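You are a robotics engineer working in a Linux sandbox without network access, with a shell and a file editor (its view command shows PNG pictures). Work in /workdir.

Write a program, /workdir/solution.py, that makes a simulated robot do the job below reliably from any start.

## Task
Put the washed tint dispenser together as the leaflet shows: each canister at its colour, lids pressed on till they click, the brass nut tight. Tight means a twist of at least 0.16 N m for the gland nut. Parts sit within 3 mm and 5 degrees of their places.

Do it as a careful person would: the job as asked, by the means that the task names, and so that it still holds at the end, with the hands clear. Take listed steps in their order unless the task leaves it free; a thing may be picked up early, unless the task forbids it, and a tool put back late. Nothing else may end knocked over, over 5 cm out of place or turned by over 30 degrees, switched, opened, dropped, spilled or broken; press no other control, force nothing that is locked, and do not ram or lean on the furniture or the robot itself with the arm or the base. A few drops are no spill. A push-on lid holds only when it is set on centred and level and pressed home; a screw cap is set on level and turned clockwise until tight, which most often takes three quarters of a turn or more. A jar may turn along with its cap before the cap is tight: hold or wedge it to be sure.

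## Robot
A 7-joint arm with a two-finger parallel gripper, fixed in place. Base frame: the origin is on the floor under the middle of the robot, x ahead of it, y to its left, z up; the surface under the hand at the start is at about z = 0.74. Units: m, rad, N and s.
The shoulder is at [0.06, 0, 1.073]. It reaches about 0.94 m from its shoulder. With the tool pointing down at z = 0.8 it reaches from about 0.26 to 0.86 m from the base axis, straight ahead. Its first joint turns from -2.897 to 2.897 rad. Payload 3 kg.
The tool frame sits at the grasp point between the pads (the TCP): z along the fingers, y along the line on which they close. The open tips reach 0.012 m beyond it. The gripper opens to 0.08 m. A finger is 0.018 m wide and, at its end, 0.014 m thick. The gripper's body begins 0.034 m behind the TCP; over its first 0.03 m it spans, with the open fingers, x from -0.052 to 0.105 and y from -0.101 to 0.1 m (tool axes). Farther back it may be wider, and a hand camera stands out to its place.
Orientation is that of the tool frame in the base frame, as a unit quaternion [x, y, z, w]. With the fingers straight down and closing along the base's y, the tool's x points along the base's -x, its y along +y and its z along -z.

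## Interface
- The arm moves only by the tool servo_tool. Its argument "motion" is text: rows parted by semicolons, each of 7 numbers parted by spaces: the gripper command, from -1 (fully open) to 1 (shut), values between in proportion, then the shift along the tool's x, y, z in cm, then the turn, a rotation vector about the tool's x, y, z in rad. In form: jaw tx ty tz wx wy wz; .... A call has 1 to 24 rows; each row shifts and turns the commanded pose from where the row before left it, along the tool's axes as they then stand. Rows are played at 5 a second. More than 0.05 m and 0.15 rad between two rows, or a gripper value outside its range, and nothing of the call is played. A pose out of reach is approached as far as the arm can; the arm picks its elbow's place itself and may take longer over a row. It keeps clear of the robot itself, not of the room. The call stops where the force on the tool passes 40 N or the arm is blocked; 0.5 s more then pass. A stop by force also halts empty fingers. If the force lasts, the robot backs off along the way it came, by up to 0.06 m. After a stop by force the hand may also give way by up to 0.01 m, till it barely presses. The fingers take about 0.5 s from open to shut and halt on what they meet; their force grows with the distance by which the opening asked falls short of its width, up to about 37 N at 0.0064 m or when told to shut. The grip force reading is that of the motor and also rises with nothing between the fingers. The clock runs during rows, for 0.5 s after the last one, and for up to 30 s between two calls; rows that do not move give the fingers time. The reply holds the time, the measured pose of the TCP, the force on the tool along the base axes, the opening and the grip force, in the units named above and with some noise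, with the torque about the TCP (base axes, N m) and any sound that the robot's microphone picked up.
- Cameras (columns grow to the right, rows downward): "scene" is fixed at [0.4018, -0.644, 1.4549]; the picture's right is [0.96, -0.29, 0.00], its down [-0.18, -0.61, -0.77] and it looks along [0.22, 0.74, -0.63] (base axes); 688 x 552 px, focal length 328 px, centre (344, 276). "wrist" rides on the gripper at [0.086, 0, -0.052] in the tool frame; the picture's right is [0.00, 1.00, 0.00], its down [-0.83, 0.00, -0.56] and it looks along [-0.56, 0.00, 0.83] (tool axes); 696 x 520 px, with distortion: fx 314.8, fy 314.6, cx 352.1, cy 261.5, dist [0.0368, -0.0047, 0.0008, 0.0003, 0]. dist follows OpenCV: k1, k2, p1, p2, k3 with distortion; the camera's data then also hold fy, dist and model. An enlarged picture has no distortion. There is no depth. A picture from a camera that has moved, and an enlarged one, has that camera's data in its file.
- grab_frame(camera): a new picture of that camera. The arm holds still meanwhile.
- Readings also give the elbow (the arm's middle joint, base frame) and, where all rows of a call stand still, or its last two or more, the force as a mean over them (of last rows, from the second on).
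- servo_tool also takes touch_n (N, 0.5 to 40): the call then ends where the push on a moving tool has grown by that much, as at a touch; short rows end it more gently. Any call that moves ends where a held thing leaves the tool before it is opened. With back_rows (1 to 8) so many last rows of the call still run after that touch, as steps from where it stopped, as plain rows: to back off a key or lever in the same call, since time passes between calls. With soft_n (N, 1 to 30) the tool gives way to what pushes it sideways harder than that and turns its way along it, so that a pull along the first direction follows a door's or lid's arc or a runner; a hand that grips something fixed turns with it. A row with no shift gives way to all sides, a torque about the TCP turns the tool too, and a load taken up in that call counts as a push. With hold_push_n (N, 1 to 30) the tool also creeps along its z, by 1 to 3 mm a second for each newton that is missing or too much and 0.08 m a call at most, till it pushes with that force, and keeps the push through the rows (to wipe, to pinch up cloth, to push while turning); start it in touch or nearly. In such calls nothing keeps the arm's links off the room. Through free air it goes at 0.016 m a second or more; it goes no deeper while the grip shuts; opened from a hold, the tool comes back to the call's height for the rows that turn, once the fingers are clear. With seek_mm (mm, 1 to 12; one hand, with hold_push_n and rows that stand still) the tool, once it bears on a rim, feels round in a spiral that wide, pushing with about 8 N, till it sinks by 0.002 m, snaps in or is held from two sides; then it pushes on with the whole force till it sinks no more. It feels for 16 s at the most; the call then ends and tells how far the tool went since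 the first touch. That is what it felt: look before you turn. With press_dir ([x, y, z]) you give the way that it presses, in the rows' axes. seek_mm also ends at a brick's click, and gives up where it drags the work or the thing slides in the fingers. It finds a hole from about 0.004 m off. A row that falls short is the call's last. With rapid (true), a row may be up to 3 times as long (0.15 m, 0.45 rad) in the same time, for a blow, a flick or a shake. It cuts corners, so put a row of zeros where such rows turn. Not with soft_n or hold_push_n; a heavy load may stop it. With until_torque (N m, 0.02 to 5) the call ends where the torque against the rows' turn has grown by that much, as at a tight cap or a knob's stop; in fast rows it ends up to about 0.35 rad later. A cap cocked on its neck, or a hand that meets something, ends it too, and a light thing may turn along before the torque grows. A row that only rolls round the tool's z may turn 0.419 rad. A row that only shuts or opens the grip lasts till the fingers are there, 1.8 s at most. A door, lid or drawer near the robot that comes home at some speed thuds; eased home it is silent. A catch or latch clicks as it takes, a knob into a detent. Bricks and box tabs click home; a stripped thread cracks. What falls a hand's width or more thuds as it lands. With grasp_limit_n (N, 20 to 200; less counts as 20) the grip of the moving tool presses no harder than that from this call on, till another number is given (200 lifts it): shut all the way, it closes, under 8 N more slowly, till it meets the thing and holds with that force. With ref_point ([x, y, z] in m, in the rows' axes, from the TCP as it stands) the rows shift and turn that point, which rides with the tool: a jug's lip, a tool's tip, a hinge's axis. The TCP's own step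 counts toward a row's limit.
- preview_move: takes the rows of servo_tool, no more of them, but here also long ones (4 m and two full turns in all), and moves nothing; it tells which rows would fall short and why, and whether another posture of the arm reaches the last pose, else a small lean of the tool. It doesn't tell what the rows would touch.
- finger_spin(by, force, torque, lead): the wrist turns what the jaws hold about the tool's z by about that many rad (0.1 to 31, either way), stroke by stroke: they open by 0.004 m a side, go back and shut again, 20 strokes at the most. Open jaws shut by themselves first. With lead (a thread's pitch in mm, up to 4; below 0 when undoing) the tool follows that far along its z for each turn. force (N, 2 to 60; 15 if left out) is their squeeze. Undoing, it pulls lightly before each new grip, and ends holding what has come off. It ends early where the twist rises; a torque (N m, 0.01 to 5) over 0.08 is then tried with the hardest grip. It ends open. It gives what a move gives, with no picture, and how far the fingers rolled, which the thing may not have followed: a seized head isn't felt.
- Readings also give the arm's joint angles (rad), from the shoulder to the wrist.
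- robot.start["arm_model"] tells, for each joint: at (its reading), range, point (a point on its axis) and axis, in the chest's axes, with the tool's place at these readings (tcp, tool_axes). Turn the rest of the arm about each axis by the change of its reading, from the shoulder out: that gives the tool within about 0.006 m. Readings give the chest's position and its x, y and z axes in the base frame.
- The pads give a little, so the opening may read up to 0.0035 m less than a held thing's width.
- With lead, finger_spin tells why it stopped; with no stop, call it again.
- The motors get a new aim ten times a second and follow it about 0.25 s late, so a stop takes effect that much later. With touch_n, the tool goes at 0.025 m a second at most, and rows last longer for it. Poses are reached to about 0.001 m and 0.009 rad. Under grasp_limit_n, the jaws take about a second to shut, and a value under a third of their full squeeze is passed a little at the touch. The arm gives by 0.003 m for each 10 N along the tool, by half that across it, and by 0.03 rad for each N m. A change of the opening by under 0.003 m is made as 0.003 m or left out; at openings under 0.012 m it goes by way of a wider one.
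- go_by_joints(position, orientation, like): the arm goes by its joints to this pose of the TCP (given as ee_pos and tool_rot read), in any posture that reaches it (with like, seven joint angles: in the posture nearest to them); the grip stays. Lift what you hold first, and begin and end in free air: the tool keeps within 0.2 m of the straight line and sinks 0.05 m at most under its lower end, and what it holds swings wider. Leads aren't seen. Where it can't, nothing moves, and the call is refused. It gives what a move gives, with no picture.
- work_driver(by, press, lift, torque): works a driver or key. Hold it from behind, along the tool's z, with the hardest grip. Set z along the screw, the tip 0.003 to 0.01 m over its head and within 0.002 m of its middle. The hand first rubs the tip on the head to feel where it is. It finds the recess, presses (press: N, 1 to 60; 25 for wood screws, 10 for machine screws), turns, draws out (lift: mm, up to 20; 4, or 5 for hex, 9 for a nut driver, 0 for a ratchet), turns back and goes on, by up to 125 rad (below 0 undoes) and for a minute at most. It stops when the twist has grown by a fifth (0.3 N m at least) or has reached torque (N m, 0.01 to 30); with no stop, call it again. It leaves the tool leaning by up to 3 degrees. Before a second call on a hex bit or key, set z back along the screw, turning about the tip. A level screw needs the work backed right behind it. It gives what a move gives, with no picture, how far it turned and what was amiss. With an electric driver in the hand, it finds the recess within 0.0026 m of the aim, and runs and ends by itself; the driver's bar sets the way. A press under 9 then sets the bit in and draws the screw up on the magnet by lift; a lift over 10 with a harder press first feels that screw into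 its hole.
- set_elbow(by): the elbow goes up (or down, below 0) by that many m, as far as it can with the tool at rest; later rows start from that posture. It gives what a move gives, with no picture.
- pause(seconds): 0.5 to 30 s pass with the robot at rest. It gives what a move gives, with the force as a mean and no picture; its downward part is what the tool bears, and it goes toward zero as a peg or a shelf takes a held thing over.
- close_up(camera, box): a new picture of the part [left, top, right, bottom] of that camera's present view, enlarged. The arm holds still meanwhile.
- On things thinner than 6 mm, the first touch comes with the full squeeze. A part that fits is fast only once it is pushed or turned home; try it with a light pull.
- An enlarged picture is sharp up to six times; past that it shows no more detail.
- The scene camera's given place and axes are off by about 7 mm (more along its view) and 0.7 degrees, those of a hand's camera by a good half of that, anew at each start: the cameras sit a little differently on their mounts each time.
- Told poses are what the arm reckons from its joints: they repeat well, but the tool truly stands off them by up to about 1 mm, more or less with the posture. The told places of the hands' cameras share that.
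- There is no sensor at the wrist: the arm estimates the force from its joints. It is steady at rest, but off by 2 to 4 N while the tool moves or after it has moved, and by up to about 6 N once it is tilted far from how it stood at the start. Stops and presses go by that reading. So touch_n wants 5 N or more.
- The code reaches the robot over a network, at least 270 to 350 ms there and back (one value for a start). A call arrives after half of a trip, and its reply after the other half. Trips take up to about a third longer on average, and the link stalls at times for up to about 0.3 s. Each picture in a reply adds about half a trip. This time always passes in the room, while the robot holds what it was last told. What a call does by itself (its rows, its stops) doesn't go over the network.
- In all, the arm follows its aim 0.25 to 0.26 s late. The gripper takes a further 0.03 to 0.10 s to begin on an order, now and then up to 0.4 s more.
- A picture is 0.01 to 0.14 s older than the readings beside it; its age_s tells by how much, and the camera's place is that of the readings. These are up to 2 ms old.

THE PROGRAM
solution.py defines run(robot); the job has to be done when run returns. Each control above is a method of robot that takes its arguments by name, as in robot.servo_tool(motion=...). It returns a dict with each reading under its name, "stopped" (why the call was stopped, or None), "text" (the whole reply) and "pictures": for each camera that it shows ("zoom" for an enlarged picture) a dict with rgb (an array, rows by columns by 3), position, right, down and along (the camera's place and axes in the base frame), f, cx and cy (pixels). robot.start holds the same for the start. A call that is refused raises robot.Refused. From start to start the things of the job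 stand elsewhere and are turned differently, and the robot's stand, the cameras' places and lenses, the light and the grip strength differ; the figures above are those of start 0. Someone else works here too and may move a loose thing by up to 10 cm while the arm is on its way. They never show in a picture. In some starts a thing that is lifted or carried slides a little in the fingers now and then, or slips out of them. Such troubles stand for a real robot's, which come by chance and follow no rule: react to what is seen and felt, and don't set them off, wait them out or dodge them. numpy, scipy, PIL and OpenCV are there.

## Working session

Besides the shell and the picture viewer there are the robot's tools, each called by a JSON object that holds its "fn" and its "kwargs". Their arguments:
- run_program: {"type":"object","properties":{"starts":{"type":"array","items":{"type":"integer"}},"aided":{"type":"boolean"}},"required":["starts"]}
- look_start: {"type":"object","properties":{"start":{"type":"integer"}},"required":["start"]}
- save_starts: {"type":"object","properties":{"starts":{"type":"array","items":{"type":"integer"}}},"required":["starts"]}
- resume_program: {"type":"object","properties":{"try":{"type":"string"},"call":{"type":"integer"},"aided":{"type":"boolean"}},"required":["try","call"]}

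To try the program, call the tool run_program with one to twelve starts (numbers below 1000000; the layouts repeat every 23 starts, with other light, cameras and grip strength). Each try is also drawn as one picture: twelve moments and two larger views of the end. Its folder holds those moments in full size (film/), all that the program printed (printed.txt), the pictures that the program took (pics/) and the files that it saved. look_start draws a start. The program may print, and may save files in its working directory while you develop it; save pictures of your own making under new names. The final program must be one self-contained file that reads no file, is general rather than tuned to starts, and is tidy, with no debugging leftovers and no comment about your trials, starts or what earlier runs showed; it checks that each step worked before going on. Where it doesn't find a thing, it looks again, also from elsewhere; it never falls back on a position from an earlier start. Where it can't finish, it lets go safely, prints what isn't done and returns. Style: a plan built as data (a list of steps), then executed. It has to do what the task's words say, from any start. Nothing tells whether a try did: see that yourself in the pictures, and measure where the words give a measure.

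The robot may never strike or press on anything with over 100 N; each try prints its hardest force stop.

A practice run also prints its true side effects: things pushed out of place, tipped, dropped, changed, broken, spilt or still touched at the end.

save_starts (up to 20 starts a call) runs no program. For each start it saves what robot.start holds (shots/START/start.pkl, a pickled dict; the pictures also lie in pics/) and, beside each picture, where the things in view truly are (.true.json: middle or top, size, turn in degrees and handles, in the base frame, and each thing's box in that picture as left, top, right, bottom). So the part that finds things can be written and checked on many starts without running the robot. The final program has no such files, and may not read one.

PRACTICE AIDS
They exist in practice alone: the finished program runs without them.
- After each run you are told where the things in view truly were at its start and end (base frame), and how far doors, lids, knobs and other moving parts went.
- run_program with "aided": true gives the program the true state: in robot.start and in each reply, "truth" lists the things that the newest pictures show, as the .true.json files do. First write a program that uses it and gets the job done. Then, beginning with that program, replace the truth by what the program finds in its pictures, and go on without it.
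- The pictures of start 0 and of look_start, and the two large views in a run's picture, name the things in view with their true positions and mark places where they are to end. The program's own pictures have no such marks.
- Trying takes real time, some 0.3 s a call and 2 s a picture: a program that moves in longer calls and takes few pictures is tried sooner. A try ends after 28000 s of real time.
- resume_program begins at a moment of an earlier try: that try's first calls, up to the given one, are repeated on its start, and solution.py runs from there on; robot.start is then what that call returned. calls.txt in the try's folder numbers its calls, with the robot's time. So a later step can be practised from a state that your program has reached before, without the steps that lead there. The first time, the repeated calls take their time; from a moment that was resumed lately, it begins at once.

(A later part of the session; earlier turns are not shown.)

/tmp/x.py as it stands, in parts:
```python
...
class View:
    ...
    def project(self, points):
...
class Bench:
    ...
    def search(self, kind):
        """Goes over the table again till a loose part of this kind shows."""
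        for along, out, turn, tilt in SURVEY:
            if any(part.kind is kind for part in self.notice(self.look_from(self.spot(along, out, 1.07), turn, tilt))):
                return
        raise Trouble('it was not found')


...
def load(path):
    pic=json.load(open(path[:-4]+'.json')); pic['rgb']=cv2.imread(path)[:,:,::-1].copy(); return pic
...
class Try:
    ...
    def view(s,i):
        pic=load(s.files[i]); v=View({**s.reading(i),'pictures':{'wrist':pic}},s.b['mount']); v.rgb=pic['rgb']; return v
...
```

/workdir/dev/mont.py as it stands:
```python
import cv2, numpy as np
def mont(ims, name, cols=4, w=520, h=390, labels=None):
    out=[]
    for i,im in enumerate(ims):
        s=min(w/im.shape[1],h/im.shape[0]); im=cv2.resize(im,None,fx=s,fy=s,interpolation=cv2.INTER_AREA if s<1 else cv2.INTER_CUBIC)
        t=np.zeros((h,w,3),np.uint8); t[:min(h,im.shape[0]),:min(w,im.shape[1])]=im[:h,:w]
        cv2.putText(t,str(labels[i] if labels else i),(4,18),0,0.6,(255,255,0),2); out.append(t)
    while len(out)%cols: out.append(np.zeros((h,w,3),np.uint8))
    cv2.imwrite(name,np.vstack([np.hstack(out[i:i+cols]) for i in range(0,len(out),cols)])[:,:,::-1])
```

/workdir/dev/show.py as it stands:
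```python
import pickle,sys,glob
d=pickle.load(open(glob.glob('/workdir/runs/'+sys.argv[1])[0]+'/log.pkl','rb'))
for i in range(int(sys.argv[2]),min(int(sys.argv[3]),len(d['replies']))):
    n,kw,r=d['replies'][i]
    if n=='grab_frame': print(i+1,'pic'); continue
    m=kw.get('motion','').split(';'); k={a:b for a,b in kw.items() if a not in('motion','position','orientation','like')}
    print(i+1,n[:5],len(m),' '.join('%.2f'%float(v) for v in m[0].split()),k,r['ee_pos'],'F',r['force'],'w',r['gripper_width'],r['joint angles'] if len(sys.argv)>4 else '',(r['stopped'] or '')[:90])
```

{"fn": "run_program", "kwargs": {"starts": [7,11,12,14,17,18,19,21]}}

```text
start 7: the program ran to its end; ended at 1187 s after 690 calls; force stops 0; side effects: none; picture: runs/032_start7/film.png
truly, at the start (base frame, m): red tint canister middle [0.672, 0.184, 0.777], turned 97.0 degrees; stirring paddle middle [0.62, -0.362, 0.794], turned -162.0 degrees; yellow tint canister middle [0.808, 0.143, 0.777], turned 163.0 degrees; stirring paddle middle [0.511, -0.245, 0.794], turned -81.0 degrees; blue tint canister middle [0.737, 0.064, 0.777], turned 92.0 degrees; stirring paddle middle [0.493, -0.401, 0.794], turned 165.0 degrees; pump plunger middle [0.622, -0.279, 0.801], turned -109.0 degrees; canister lid middle [0.595, 0.085, 0.746], turned 100.0 degrees; canister lid middle [0.491, 0.06, 0.746], turned -1.0 degrees; canister lid middle [0.582, -0.015, 0.746], turned -145.0 degrees; gland nut middle [0.585, -0.195, 0.747], turned -156.0 degrees; plunger holder middle [0.622, -0.279, 0.755], turned -109.0 degrees
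truly, at the end (base frame, m): red tint canister middle [0.715, -0.038, 0.822], turned -178.0 degrees; stirring paddle middle [0.714, -0.039, 0.844], turned -101.0 degrees; yellow tint canister middle [0.714, -0.113, 0.822], turned -173.0 degrees; stirring paddle middle [0.714, -0.113, 0.844], turned -60.0 degrees; blue tint canister middle [0.715, -0.188, 0.822], turned 101.0 degrees; stirring paddle middle [0.715, -0.188, 0.844], turned -169.0 degrees; pump plunger middle [0.715, -0.262, 0.841], turned -92.0 degrees; canister lid middle [0.714, -0.113, 0.858], turned 110.0 degrees; canister lid middle [0.716, -0.188, 0.859], turned -7.0 degrees; canister lid middle [0.715, -0.038, 0.859], turned -132.0 degrees; gland nut middle [0.715, -0.262, 0.852], turned -115.0 degrees; plunger holder middle [0.622, -0.279, 0.755], turned -109.0 degrees; leaflet middle [0.916, -0.132, 0.873], turned -95.0 degrees
truly, parts that move: light switch rocker turns from -7 (shut) to 7 (open) degrees: 7 at the start, 7 to 7 on the way, 7 at the end
red canister (red seat): the hand touched something near it
lid (blue seat): it is no longer where it was

start 11: the program ran to its end; ended at 1166 s after 653 calls; force stops 0; side effects: none; picture: runs/032_start11/film.png
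truly, at the start (base frame, m): red tint canister middle [0.382, 0.614, 0.777], turned -125.0 degrees; stirring paddle middle [0.609, 0.161, 0.794], turned -92.0 degrees; yellow tint canister middle [0.51, 0.723, 0.777], turned 105.0 degrees; stirring paddle middle [0.595, 0.308, 0.794], turned 59.0 degrees; blue tint canister middle [0.445, 0.454, 0.777], turned -137.0 degrees; stirring paddle middle [0.664, 0.053, 0.794], turned 91.0 degrees; pump plunger middle [0.823, 0.251, 0.801], turned -74.0 degrees; canister lid middle [0.408, 0.523, 0.746], turned 145.0 degrees; canister lid middle [0.313, 0.564, 0.746], turned -132.0 degrees; canister lid middle [0.419, 0.347, 0.746], turned 179.0 degrees; gland nut middle [0.475, 0.233, 0.747], turned 108.0 degrees
truly, at the end (base frame, m): red tint canister middle [0.568, 0.514, 0.822], turned -142.0 degrees; stirring paddle middle [0.622, 0.46, 0.844], turned -3.0 degrees; yellow tint canister middle [0.621, 0.461, 0.822], turned -116.0 degrees; stirring paddle middle [0.569, 0.512, 0.844], turned 74.0 degrees; blue tint canister middle [0.674, 0.408, 0.822], turned -122.0 degrees; stirring paddle middle [0.674, 0.407, 0.844], turned 122.0 degrees; pump plunger middle [0.726, 0.356, 0.841], turned -57.0 degrees; canister lid middle [0.621, 0.461, 0.858], turned 152.0 degrees; canister lid middle [0.674, 0.408, 0.858], turned -159.0 degrees; canister lid middle [0.568, 0.514, 0.858], turned -165.0 degrees; gland nut middle [0.726, 0.356, 0.852], turned 140.0 degrees; leaflet middle [0.838, 0.556, 0.873], turned -44.0 degrees; plunger holder middle [0.823, 0.251, 0.755], turned -74.0 degrees
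paddle (yellow seat): the hand touched something near it

start 12: the program ran to its end; ended at 1237 s after 729 calls; force stops 0; side effects: none; picture: runs/032_start12/film.png
truly, at the start (base frame, m): red tint canister middle [0.411, 0.564, 0.777], turned -121.0 degrees; stirring paddle middle [0.698, 0.113, 0.794], turned -150.0 degrees; yellow tint canister middle [0.5, 0.673, 0.777], turned -137.0 degrees; stirring paddle middle [0.463, 0.212, 0.794], turned 112.0 degrees; blue tint canister middle [0.476, 0.417, 0.777], turned -150.0 degrees; stirring paddle middle [0.599, 0.174, 0.794], turned 21.0 degrees; pump plunger middle [0.741, 0.192, 0.801], turned -13.0 degrees; canister lid middle [0.3, 0.381, 0.746], turned 172.0 degrees; canister lid middle [0.424, 0.314, 0.746], turned -175.0 degrees; canister lid middle [0.566, 0.362, 0.746], turned -139.0 degrees; gland nut middle [0.587, 0.262, 0.747], turned -175.0 degrees; short post middle [0.272, 0.562, 0.783], turned -45.0 degrees
truly, at the end (base frame, m): red tint canister middle [0.604, 0.479, 0.822], turned -143.0 degrees; stirring paddle middle [0.71, 0.373, 0.844], turned -132.0 degrees; yellow tint canister middle [0.657, 0.426, 0.822], turned -99.0 degrees; stirring paddle middle [0.657, 0.425, 0.844], turned 121.0 degrees; blue tint canister middle [0.71, 0.373, 0.822], turned -135.0 degrees; stirring paddle middle [0.604, 0.477, 0.844], turned 43.0 degrees; pump plunger middle [0.761, 0.32, 0.841], turned -2.0 degrees; canister lid middle [0.71, 0.373, 0.858], turned 177.0 degrees; canister lid middle [0.657, 0.426, 0.858], turned -150.0 degrees; canister lid middle [0.604, 0.479, 0.858], turned -119.0 degrees; gland nut middle [0.762, 0.32, 0.852], turned -143.0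 degrees; plunger holder middle [0.741, 0.192, 0.755], turned -13.0 degrees; leaflet middle [0.787, 0.547, 0.873], turned -41.0 degrees
red canister (red seat): it is no longer where it was
red canister (red seat): it slipped out of the fingers
lid (blue seat): it slipped out of the fingers

start 14: the program ran to its end; ended at 1399 s after 866 calls; force stops 0; side effects: none; picture: runs/032_start14/film.png
truly, at the start (base frame, m): red tint canister middle [0.734, 0.099, 0.777], turned -81.0 degrees; stirring paddle middle [0.502, 0.006, 0.794], turned 27.0 degrees; yellow tint canister middle [0.721, 0.013, 0.777], turned 16.0 degrees; stirring paddle middle [0.459, -0.419, 0.794], turned -9.0 degrees; blue tint canister middle [0.581, -0.014, 0.777], turned -69.0 degrees; stirring paddle middle [0.62, -0.441, 0.794], turned 176.0 degrees; pump plunger middle [0.615, -0.313, 0.801], turned -66.0 degrees; canister lid middle [0.616, 0.092, 0.746], turned 17.0 degrees; canister lid middle [0.469, -0.168, 0.746], turned -97.0 degrees; canister lid middle [0.551, -0.229, 0.746], turned 3.0 degrees; gland nut middle [0.438, -0.263, 0.747], turned -75.0 degrees
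truly, at the end (base frame, m): red tint canister middle [0.715, -0.088, 0.822], turned -97.0 degrees; stirring paddle middle [0.497, -0.11, 0.753], turned -160.0 degrees; yellow tint canister middle [0.715, -0.163, 0.822], turned 24.0 degrees; stirring paddle middle [0.715, -0.164, 0.844], turned 27.0 degrees; blue tint canister middle [0.715, -0.239, 0.822], turned -51.0 degrees; stirring paddle middle [0.714, -0.089, 0.844], turned -152.0 degrees; pump plunger middle [0.615, -0.313, 0.801], turned -66.0 degrees; canister lid middle [0.616, 0.092, 0.746], turned 17.0 degrees; canister lid middle [0.46, -0.178, 0.746], turned -106.0 degrees; canister lid middle [0.551, -0.229, 0.746], turned 3.0 degrees; gland nut middle [0.438, -0.263, 0.747], turned -75.0 degrees; long post middle [0.72, 0.205, 0.811], turned -90.0 degrees; long post middle [0.66, 0.205, 0.811], turned -90.0 degrees; header sign middle [0.845, 0.265, 0.78], turned -90.0 degrees; post cap middle [0.73, 0.293, 0.749], turned 90.0 degrees; post cap middle [0.778, 0.293, 0.749], turned 90.0 degrees
paddle (yellow seat): it slipped out of the fingers
paddle (blue seat): it was not found
paddle (blue seat): it was not found
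paddle (blue seat): it was not found
paddle (blue seat): it was not found
paddle (blue seat): it was not found
paddle (blue seat): it was not found
Stopped: it failed again and again. Not done: paddle (blue seat), lid (red seat), lid (yellow seat), lid (blue seat), plunger (barrel seat), nut (barrel seat).

start 17: the program ran to its end; ended at 708 s after 402 calls; force stops 0; side effects: none; picture: runs/032_start17/film.png
truly, at the start (base frame, m): red tint canister middle [0.766, -0.05, 0.777], turned -171.0 degrees; stirring paddle middle [0.498, 0.229, 0.794], turned -145.0 degrees; yellow tint canister middle [0.828, -0.154, 0.777], turned 166.0 degrees; stirring paddle middle [0.428, 0.082, 0.794], turned 42.0 degrees; blue tint canister middle [0.629, 0.089, 0.777], turned -163.0 degrees; stirring paddle middle [0.529, 0.069, 0.794], turned -116.0 degrees; pump plunger middle [0.326, 0.042, 0.801], turned 173.0 degrees; canister lid middle [0.837, 0.061, 0.746], turned -50.0 degrees; canister lid middle [0.783, 0.286, 0.746], turned -60.0 degrees; canister lid middle [0.699, 0.171, 0.746], turned -99.0 degrees; gland nut middle [0.495, 0.14, 0.747], turned 168.0 degrees; light switch rocker middle [0.15, -0.334, 1.193], turned to 7.0 degrees (shut -7.0, open 7.0); leaflet middle [0.453, -0.19, 0.873], turned -179.0 degrees; plunger holder middle [0.326, 0.042, 0.755], turned 173.0 degrees
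truly, at the end (base frame, m): red tint canister middle [0.662, -0.015, 0.822], turned -168.0 degrees; stirring paddle middle [0.513, -0.015, 0.844], turned -174.0 degrees; yellow tint canister middle [0.587, -0.015, 0.822], turned 174.0 degrees; stirring paddle middle [0.587, -0.013, 0.844], turned -6.0 degrees; blue tint canister middle [0.512, -0.015, 0.822], turned -83.0 degrees; stirring paddle middle [0.661, -0.016, 0.844], turned -162.0 degrees; pump plunger middle [0.326, 0.042, 0.801], turned 173.0 degrees; canister lid middle [0.837, 0.061, 0.746], turned -50.0 degrees; canister lid middle [0.783, 0.286, 0.746], turned -60.0 degrees; canister lid middle [0.699, 0.171, 0.746], turned -87.0 degrees; gland nut middle [0.495, 0.14, 0.747], turned 168.0 degrees; short post middle [0.955, 0.16, 0.783], turned -180.0 degrees; long post middle [0.955, 0.04, 0.811], turned -180.0 degrees; short post middle [0.955, 0.1, 0.783], turned -180.0 degrees; long post middle [0.955, -0.02, 0.811], turned -180.0 degrees; post holder middle [0.955, 0.07, 0.75], turned 180.0 degrees
truly, parts that move: light switch rocker turns from -7 (shut) to 7 (open) degrees: 7 at the start, 7 to 7 on the way, 7 at the end
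lid (red seat): it is no longer where it was
lid (red seat): it is no longer where it was
lid (red seat): it is no longer where it was
lid (red seat): it is no longer where it was
lid (red seat): it slipped out of the fingers
lid (red seat): it is no longer where it was
Stopped: it failed again and again. Not done: lid (red seat), lid (yellow seat), lid (blue seat), plunger (barrel seat), nut (barrel seat).

start 18: the program ran to its end; ended at 1094 s after 630 calls; force stops 1, the hardest at 40 N; side effects: none; picture: runs/032_start18/film.png
truly, at the start (base frame, m): red tint canister middle [0.629, 0.145, 0.777], turned 62.0 degrees; stirring paddle middle [0.479, -0.09, 0.794], turned -5.0 degrees; yellow tint canister middle [0.728, 0.121, 0.777], turned -1.0 degrees; stirring paddle middle [0.432, -0.194, 0.794], turned 151.0 degrees; blue tint canister middle [0.692, 0.048, 0.777], turned -100.0 degrees; stirring paddle middle [0.49, -0.447, 0.794], turned -15.0 degrees; pump plunger middle [0.716, -0.401, 0.801], turned -71.0 degrees; canister lid middle [0.521, 0.158, 0.746], turned 166.0 degrees; canister lid middle [0.542, 0.039, 0.746], turned 133.0 degrees; canister lid middle [0.606, -0.073, 0.746], turned 95.0 degrees; gland nut middle [0.623, -0.337, 0.747], turned 142.0 degrees
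truly, at the end (base frame, m): red tint canister middle [0.716, -0.038, 0.822], turned 45.0 degrees; stirring paddle middle [0.716, -0.039, 0.844], turned 3.0 degrees; yellow tint canister middle [0.716, -0.114, 0.822], turned 3.0 degrees; stirring paddle middle [0.716, -0.114, 0.844], turned 166.0 degrees; blue tint canister middle [0.715, -0.188, 0.822], turned -120.0 degrees; stirring paddle middle [0.715, -0.188, 0.844], turned 16.0 degrees; pump plunger middle [0.715, -0.262, 0.841], turned -48.0 degrees; canister lid middle [0.715, -0.188, 0.858], turned 168.0 degrees; canister lid middle [0.716, -0.114, 0.858], turned 149.0 degrees; canister lid middle [0.716, -0.038, 0.858], turned 122.0 degrees; gland nut middle [0.715, -0.262, 0.852], turned 169.0 degrees; leaflet middle [0.892, -0.158, 0.873], turned -96.0 degrees; plunger holder middle [0.716, -0.401, 0.755], turned -71.0 degrees
truly, parts that move: light switch rocker turns from -7 (shut) to 7 (open) degrees: 7 at the start, 7 to 7 on the way, 7 at the end

start 19: the program ran to its end; ended at 1101 s after 637 calls; force stops 0; side effects: none; picture: runs/032_start19/film.png
truly, at the start (base frame, m): red tint canister middle [0.658, 0.113, 0.777], turned -169.0 degrees; stirring paddle middle [0.523, -0.181, 0.794], turned 57.0 degrees; yellow tint canister middle [0.891, 0.138, 0.777], turned -146.0 degrees; stirring paddle middle [0.454, -0.319, 0.794], turned -107.0 degrees; blue tint canister middle [0.764, 0.062, 0.777], turned 179.0 degrees; stirring paddle middle [0.595, -0.175, 0.794], turned 66.0 degrees; pump plunger middle [0.73, -0.386, 0.801], turned -65.0 degrees; canister lid middle [0.454, 0.149, 0.746], turned 169.0 degrees; canister lid middle [0.563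, 0.028, 0.746], turned 49.0 degrees; canister lid middle [0.402, -0.034, 0.746], turned 92.0 degrees; gland nut middle [0.562, -0.083, 0.747], turned -19.0 degrees; short post middle [0.54, 0.255, 0.783], turned -90.0 degrees; short post middle [0.6, 0.255, 0.783], turned -90.0 degrees; long post middle [0.66, 0.255, 0.811], turned -90.0 degrees; post holder middle [0.63, 0.255, 0.75], turned -90.0 degrees; long post middle [0.72, 0.255, 0.811], turned -90.0 degrees
truly, at the end (base frame, m): red tint canister middle [0.716, -0.038, 0.822], turned 170.0 degrees; stirring paddle middle [0.714, -0.112, 0.844], turned 71.0 degrees; yellow tint canister middle [0.716, -0.112, 0.822], turned 105.0 degrees; stirring paddle middle [0.715, -0.188, 0.844], turned -87.0 degrees; blue tint canister middle [0.716, -0.188, 0.822], turned -165.0 degrees; stirring paddle middle [0.715, -0.038, 0.844], turned 83.0 degrees; pump plunger middle [0.715, -0.262, 0.841], turned -56.0 degrees; canister lid middle [0.716, -0.188, 0.858], turned 170.0 degrees; canister lid middle [0.716, -0.038, 0.858], turned 57.0 degrees; canister lid middle [0.716, -0.112, 0.858], turned 118.0 degrees; gland nut middle [0.715, -0.262, 0.852], turned -1.0 degrees; leaflet middle [0.909, -0.246, 0.873], turned -92.0 degrees; plunger holder middle [0.73, -0.386, 0.755], turned -65.0 degrees
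truly, parts that move: light switch rocker turns from -7 (shut) to 7 (open) degrees: 7 at the start, 7 to 7 on the way, 7 at the end
red canister (red seat): it is no longer where it was

start 21: the program ran to its end; ended at 1088 s after 642 calls; force stops 0; side effects: none; picture: runs/032_start21/film.png
truly, at the start (base frame, m): red tint canister middle [0.299, 0.605, 0.777], turned -106.0 degrees; stirring paddle middle [0.612, 0.108, 0.794], turned -96.0 degrees; yellow tint canister middle [0.45, 0.716, 0.777], turned 160.0 degrees; stirring paddle middle [0.318, 0.362, 0.794], turned 163.0 degrees; blue tint canister middle [0.403, 0.568, 0.777], turned -160.0 degrees; stirring paddle middle [0.57, 0.217, 0.794], turned -65.0 degrees; pump plunger middle [0.716, 0.308, 0.801], turned -41.0 degrees; canister lid middle [0.24, 0.527, 0.746], turned 36.0 degrees; canister lid middle [0.37, 0.453, 0.746], turned -109.0 degrees; canister lid middle [0.517, 0.404, 0.746], turned 156.0 degrees; gland nut middle [0.559, 0.302, 0.747], turned -39.0 degrees
truly, at the end (base frame, m): red tint canister middle [0.533, 0.55, 0.822], turned -105.0 degrees; stirring paddle middle [0.639, 0.444, 0.844], turned -70.0 degrees; yellow tint canister middle [0.586, 0.497, 0.822], turned 157.0 degrees; stirring paddle middle [0.587, 0.497, 0.844], turned 152.0 degrees; blue tint canister middle [0.639, 0.444, 0.822], turned 179.0 degrees; stirring paddle middle [0.533, 0.549, 0.844], turned -41.0 degrees; pump plunger middle [0.691, 0.391, 0.841], turned -37.0 degrees; canister lid middle [0.639, 0.444, 0.858], turned 25.0 degrees; canister lid middle [0.586, 0.497, 0.858], turned -106.0 degrees; canister lid middle [0.533, 0.55, 0.858], turned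 179.0 degrees; gland nut middle [0.691, 0.391, 0.852], turned -15.0 degrees; leaflet middle [0.793, 0.558, 0.873], turned -57.0 degrees; plunger holder middle [0.716, 0.308, 0.755], turned -41.0 degrees
truly, parts that move: light switch rocker turns from -7 (shut) to 7 (open) degrees: 7 at the start, 7 to 7 on the way, 7 at the end
red canister (red seat): it is no longer where it was
```

```bash
cd /workdir && echo 14; grep -B7 -A2 'slipped' runs/032_start14/log.txt | cut -c1-150; echo 17; grep -A100 '===== lid' runs/032_start17/log.txt | cut -c1-130 | head -22; echo 7;  grep -B4 -A3 'touched' runs/032_start7/log.txt | cut -c1-130; echo 11; grep -B4 -A3 'touched' runs/032_start11/log.txt | cut -c1-130; echo 12;  grep -B4 -A2 'slipped' runs/032_start12/log.txt | cut -c1-130; echo 18; python - <<'EOF'
import pickle
d=pickle.load(open('runs/032_start18/log.pkl','rb'))
for i,(n,kw,r) in enumerate(d['replies']):
    if '40 N' in str(r.get('stopped')): print(i+1,[e[:4] for e in d['state'] if e[0]<=i][-1])
EOF
grep -h REMEDY runs/032*/log.txt | cut -c1-170
```

```text
14
219 ===== paddle yellow
222 grip [502.6 7.6 740.5] cost 0.01 h0.092 o0.026 t0.0 turn 0.5 0.5
226 locate 0.622 [0.1 0.1 0.0]
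230 locate 0.609 [-0.1 0.2 0.0]
233 gripped 0.0123 <0.2 0.0 -91.7 t-0.001>
236 watch 0.0123 <0.3 0.7 -91.8 t-0.002> 0.667 <0.3 0.7 -91.7 t-0.002>
237 HEARD thud
237 TROUBLE it slipped out of the fingers [576.0 -50.2 1006.7]
245 sits 0.224 [-0.4 -0.1 3.0]
248 sits 0.212 [-0.0 -0.9 7.6]
17
308 ===== lid red
311 grip [697.2 169.8 740.5] cost 0.01 h0.016 o0.071 t0.0 turn 0.5 0.5
315 locate 0.866 [0.1 -0.2 0.0]
320 locate 0.467 [0.0 -0.7 0.0]
320 TROUBLE it is no longer where it was [697.2 169.4 780.1]
323 ===== lid red
326 grip [697.3 169.8 740.5] cost 0.01 h0.016 o0.071 t0.0 turn 0.5 0.5
330 locate 0.878 [0.2 -0.2 0.0]
335 locate 0.481 [0.1 -0.7 0.0]
335 TROUBLE it is no longer where it was [697.1 169.6 779.6]
338 ===== lid red
341 grip [697.1 169.8 740.5] cost 0.01 h0.016 o0.071 t0.0 turn 0.5 0.5
345 locate 0.920 [0.4 -0.2 0.0]
350 locate 0.486 [0.1 -0.6 0.0]
350 TROUBLE it is no longer where it was [697.1 169.6 779.8]
353 ===== lid red
356 grip [697.3 169.8 740.5] cost 0.01 h0.016 o0.071 t0.0 turn 0.5 0.5
360 locate 0.879 [0.2 -0.1 0.0]
365 locate 0.462 [-0.1 -0.8 0.0]
365 TROUBLE it is no longer where it was [698.2 168.4 779.5]
368 ===== lid red
371 grip [697.3 169.8 740.5] cost 0.01 h0.016 o0.071 t0.0 turn 0.5 0.5
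7
75 ===== red canister red
81 grip [673.3 184.8 740.5] cost 0.01 h0.062 o0.064 t0.0 turn 0.7 0.5
85 locate 0.912 [-0.7 -0.2 0.0]
87 TROUBLE the hand touched something near it [672.4 185.0 887.0]
90 ===== red canister red
93 grip [672.9 184.9 740.5] cost 0.04 h0.062 o0.064 t-0.2 turn -1.3 0.5
97 locate 0.926 [-0.3 -0.6 0.0]
11
234 sits 0.784 [0.2 -1.5 1.7]
236 ===== paddle yellow
239 grip [610.4 161.4 740.5] cost 0.01 h0.092 o0.026 t0.0 turn 0.5 0.5
243 locate 0.749 [-0.4 0.4 0.0]
245 TROUBLE the hand touched something near it [610.0 161.7 940.7]
248 ===== paddle yellow
251 grip [610.2 161.2 740.5] cost 0.02 h0.092 o0.026 t0.0 turn -0.7 0.5
255 locate 0.764 [-0.2 -0.3 0.0]
12
93 grip [334.4 517.3 740.5] cost 0.01 h0.062 o0.064 t0.0 turn 0.5 0.5
97 locate 0.911 [0.0 0.1 0.0]
101 locate 0.785 [0.1 0.0 0.0]
104 gripped 0.0490 <-0.6 0.0 -63.1 t-0.000>
105 TROUBLE it slipped out of the fingers [334.0 517.7 904.4]
109 ===== red canister red
112 grip [337.8 517.0 740.5] cost 0.01 h0.062 o0.064 t0.0 turn 0.5 0.5
--
465 locate 0.961 [-0.0 -0.1 0.0]
468 gripped 0.0559 <-0.3 -0.2 -15.6 t-0.003>
471 watch 0.0559 <0.0 -0.3 -15.8 t-0.003> 0.925 <-0.3 -0.3 -15.6 t-0.003>
472 HEARD thud
472 TROUBLE it slipped out of the fingers [474.3 377.6 949.5]
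481 sits 0.257 [0.1 -1.4 0.5]
484 sits 0.245 [0.8 -0.5 0.2]
18
351 (347, 'press', 'lid', 'red')
429 REMEDY {'force': 10} 0.0013 [-0.1 0.2 -68.3] None
485 REMEDY {'force': 10} 0.0059 [0.2 0.2 -72.9] None
589 REMEDY {'force': 10, 'twist': 0.25} 0.0166 [-0.4 0.4 -16.6] None
592 REMEDY {'force': 10, 'twist': -0.25} 0.0068 [0.6 0.9 -6.8] None
498 REMEDY {'force': 10, 'twist': 0.25} 0.0035 [-0.2 0.8 -3.5] None
164 REMEDY {'force': 10} -0.0001 [-0.3 -0.4 0.1] None
554 REMEDY {'force': 10, 'twist': 0.25} 0.0130 [0.7 -0.4 -13.0] None
```

```bash
cd /workdir && python dev/show.py 032_start18 345 354 | cut -c1-300; grep -A3 '^34[67]' runs/032_start18/log.txt | cut -c1-150; python - <<'EOF'
import glob,re,numpy as np
for f in sorted(glob.glob('runs/0[23][0268]_*/log.txt')):
    if int(f[5:8])<28: continue
    g=None;out=[]
    for l in open(f):
        if '=====' in l: name=l.split('=====')[1].strip()
        m=re.search(r'<(\S+) (\S+) (\S+) t(\S+)>',l)
        if m:
            v=np.array([float(x) for x in m.groups()])
            if 'gripped' in l: g=v
            elif abs(v-g)[:3].max()>2.5 or abs(v-g)[3]>0.03: out.append((name,(v-g).round(2).tolist(),l.split('>')[1].split()[0]))
    if out: print(f,out)
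EOF
cat > dev/t17.py <<'EOF'
T=Try('032_start14'); p=np.array([0.497,-0.11,0.753]); ims=[]
for i in T.frames:
    if i<237: continue
    v=T.view(i); u=v.project(p).astype(int)
    if 80<u[0]<616 and 60<u[1]<400 and len(ims)<8: ims.append(v.rgb[u[1]-60:u[1]+60,u[0]-80:u[0]+80]); print(i,v.eye)
mont(ims,'/tmp/m.png',cols=4,w=360,h=270)
EOF
cat src/*.py dev/off.py dev/t17.py > /tmp/x.py; python /tmp/x.py
```

```text
346 servo 8 1.00 -0.00 0.00 0.19 0.00 0.00 0.00 {'touch_n': 6} [0.7154, -0.0385, 0.8686] F [-1.3, -0.7, 2.0] w 0.0554  
347 servo 2 -0.61 0.00 0.00 0.00 0.00 0.00 0.00 {} [0.715, -0.0385, 0.8671] F [0.1, 0.8, -0.4] w 0.0645  
348 servo 1 -0.61 0.00 0.00 -1.71 0.00 0.00 0.00 {} [0.7149, -0.0385, 0.8845] F [-1.0, -1.5, -1.3] w 0.0645  
349 servo 3 0.35 -0.02 0.01 0.31 0.00 0.00 0.00 {} [0.7149, -0.0383, 0.8812] F [-0.6, -1.5, 0.2] w 0.0264  
350 servo 6 0.35 -0.00 0.00 0.15 0.00 0.00 0.00 {'touch_n': 6} [0.7154, -0.0382, 0.878] F [-1.1, -0.7, 0.8] w 0.0264  stopped in row 5: the force on the tool changed by as much as was asked; the commanded pos
351 servo 4 0.35 0.00 0.00 0.00 0.00 0.00 0.00 {'hold_push_n': 18, 'press_dir': [-0.0025823395996773073, 0.0011570482857468866, 0.9999959963727136]} [0.7163, -0.0379, 0.8768] F [-1.2, -0.2, 1.7] w 0.0264  stopped in row 4: the force on the tool passed its limit at 40 N (the readings are from af
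352 servo 3 0.35 0.01 0.00 -1.77 0.00 -0.00 0.00 {} [0.7163, -0.0389, 0.9298] F [-2.0, 0.7, 0.0] w 0.0264  
353 servo 2 -1.00 0.00 0.00 0.00 0.00 0.00 0.00 {} [0.7165, -0.0387, 0.9298] F [-2.0, 1.4, -0.1] w 0.0801  
354 pause 1  {'seconds': 0.5} [0.7165, -0.0387, 0.9298] F [-2.0, 1.3, -0.2] w 0.0801  
346 lower True 0.0006 [-0.4 0.1 -67.6] [-1.3, -0.7, 2.0]
351 HEARD snap
351 press 18 snap [1.4 0.4 -0.6] [-1.2, -0.2, 1.7] stopped in row 4: the force on the tool passed its limit at 40 N (the readings are from after the s
355 sits 0.794 [1.4 0.5 -0.3]
runs/030_start9/log.txt [('lid red', [0.5, -0.8, -3.5, -0.0], '0.924')]
runs/032_start17/log.txt [('paddle red', [2.6, -0.2, -0.3, 0.03], '0.567'), ('paddle red', [3.6, -0.1, -0.3, 0.04], '0.565'), ('paddle yellow', [2.9, 0.3, -0.9, 0.02], '0.582'), ('paddle blue', [3.0, -0.4, -0.5, 0.03], '0.602')]
244 [ 0.6946 -0.0105  1.0106]
257 [ 0.3801 -0.3369  1.104 ]
296 [ 0.3799 -0.1915  1.1372]
299 [ 0.3702 -0.0383  1.1376]
302 [0.3742 0.1118 1.1376]
349 [ 0.3803 -0.1915  1.138 ]
352 [ 0.37   -0.0378  1.1372]
356 [0.3739 0.1114 1.1371]
```

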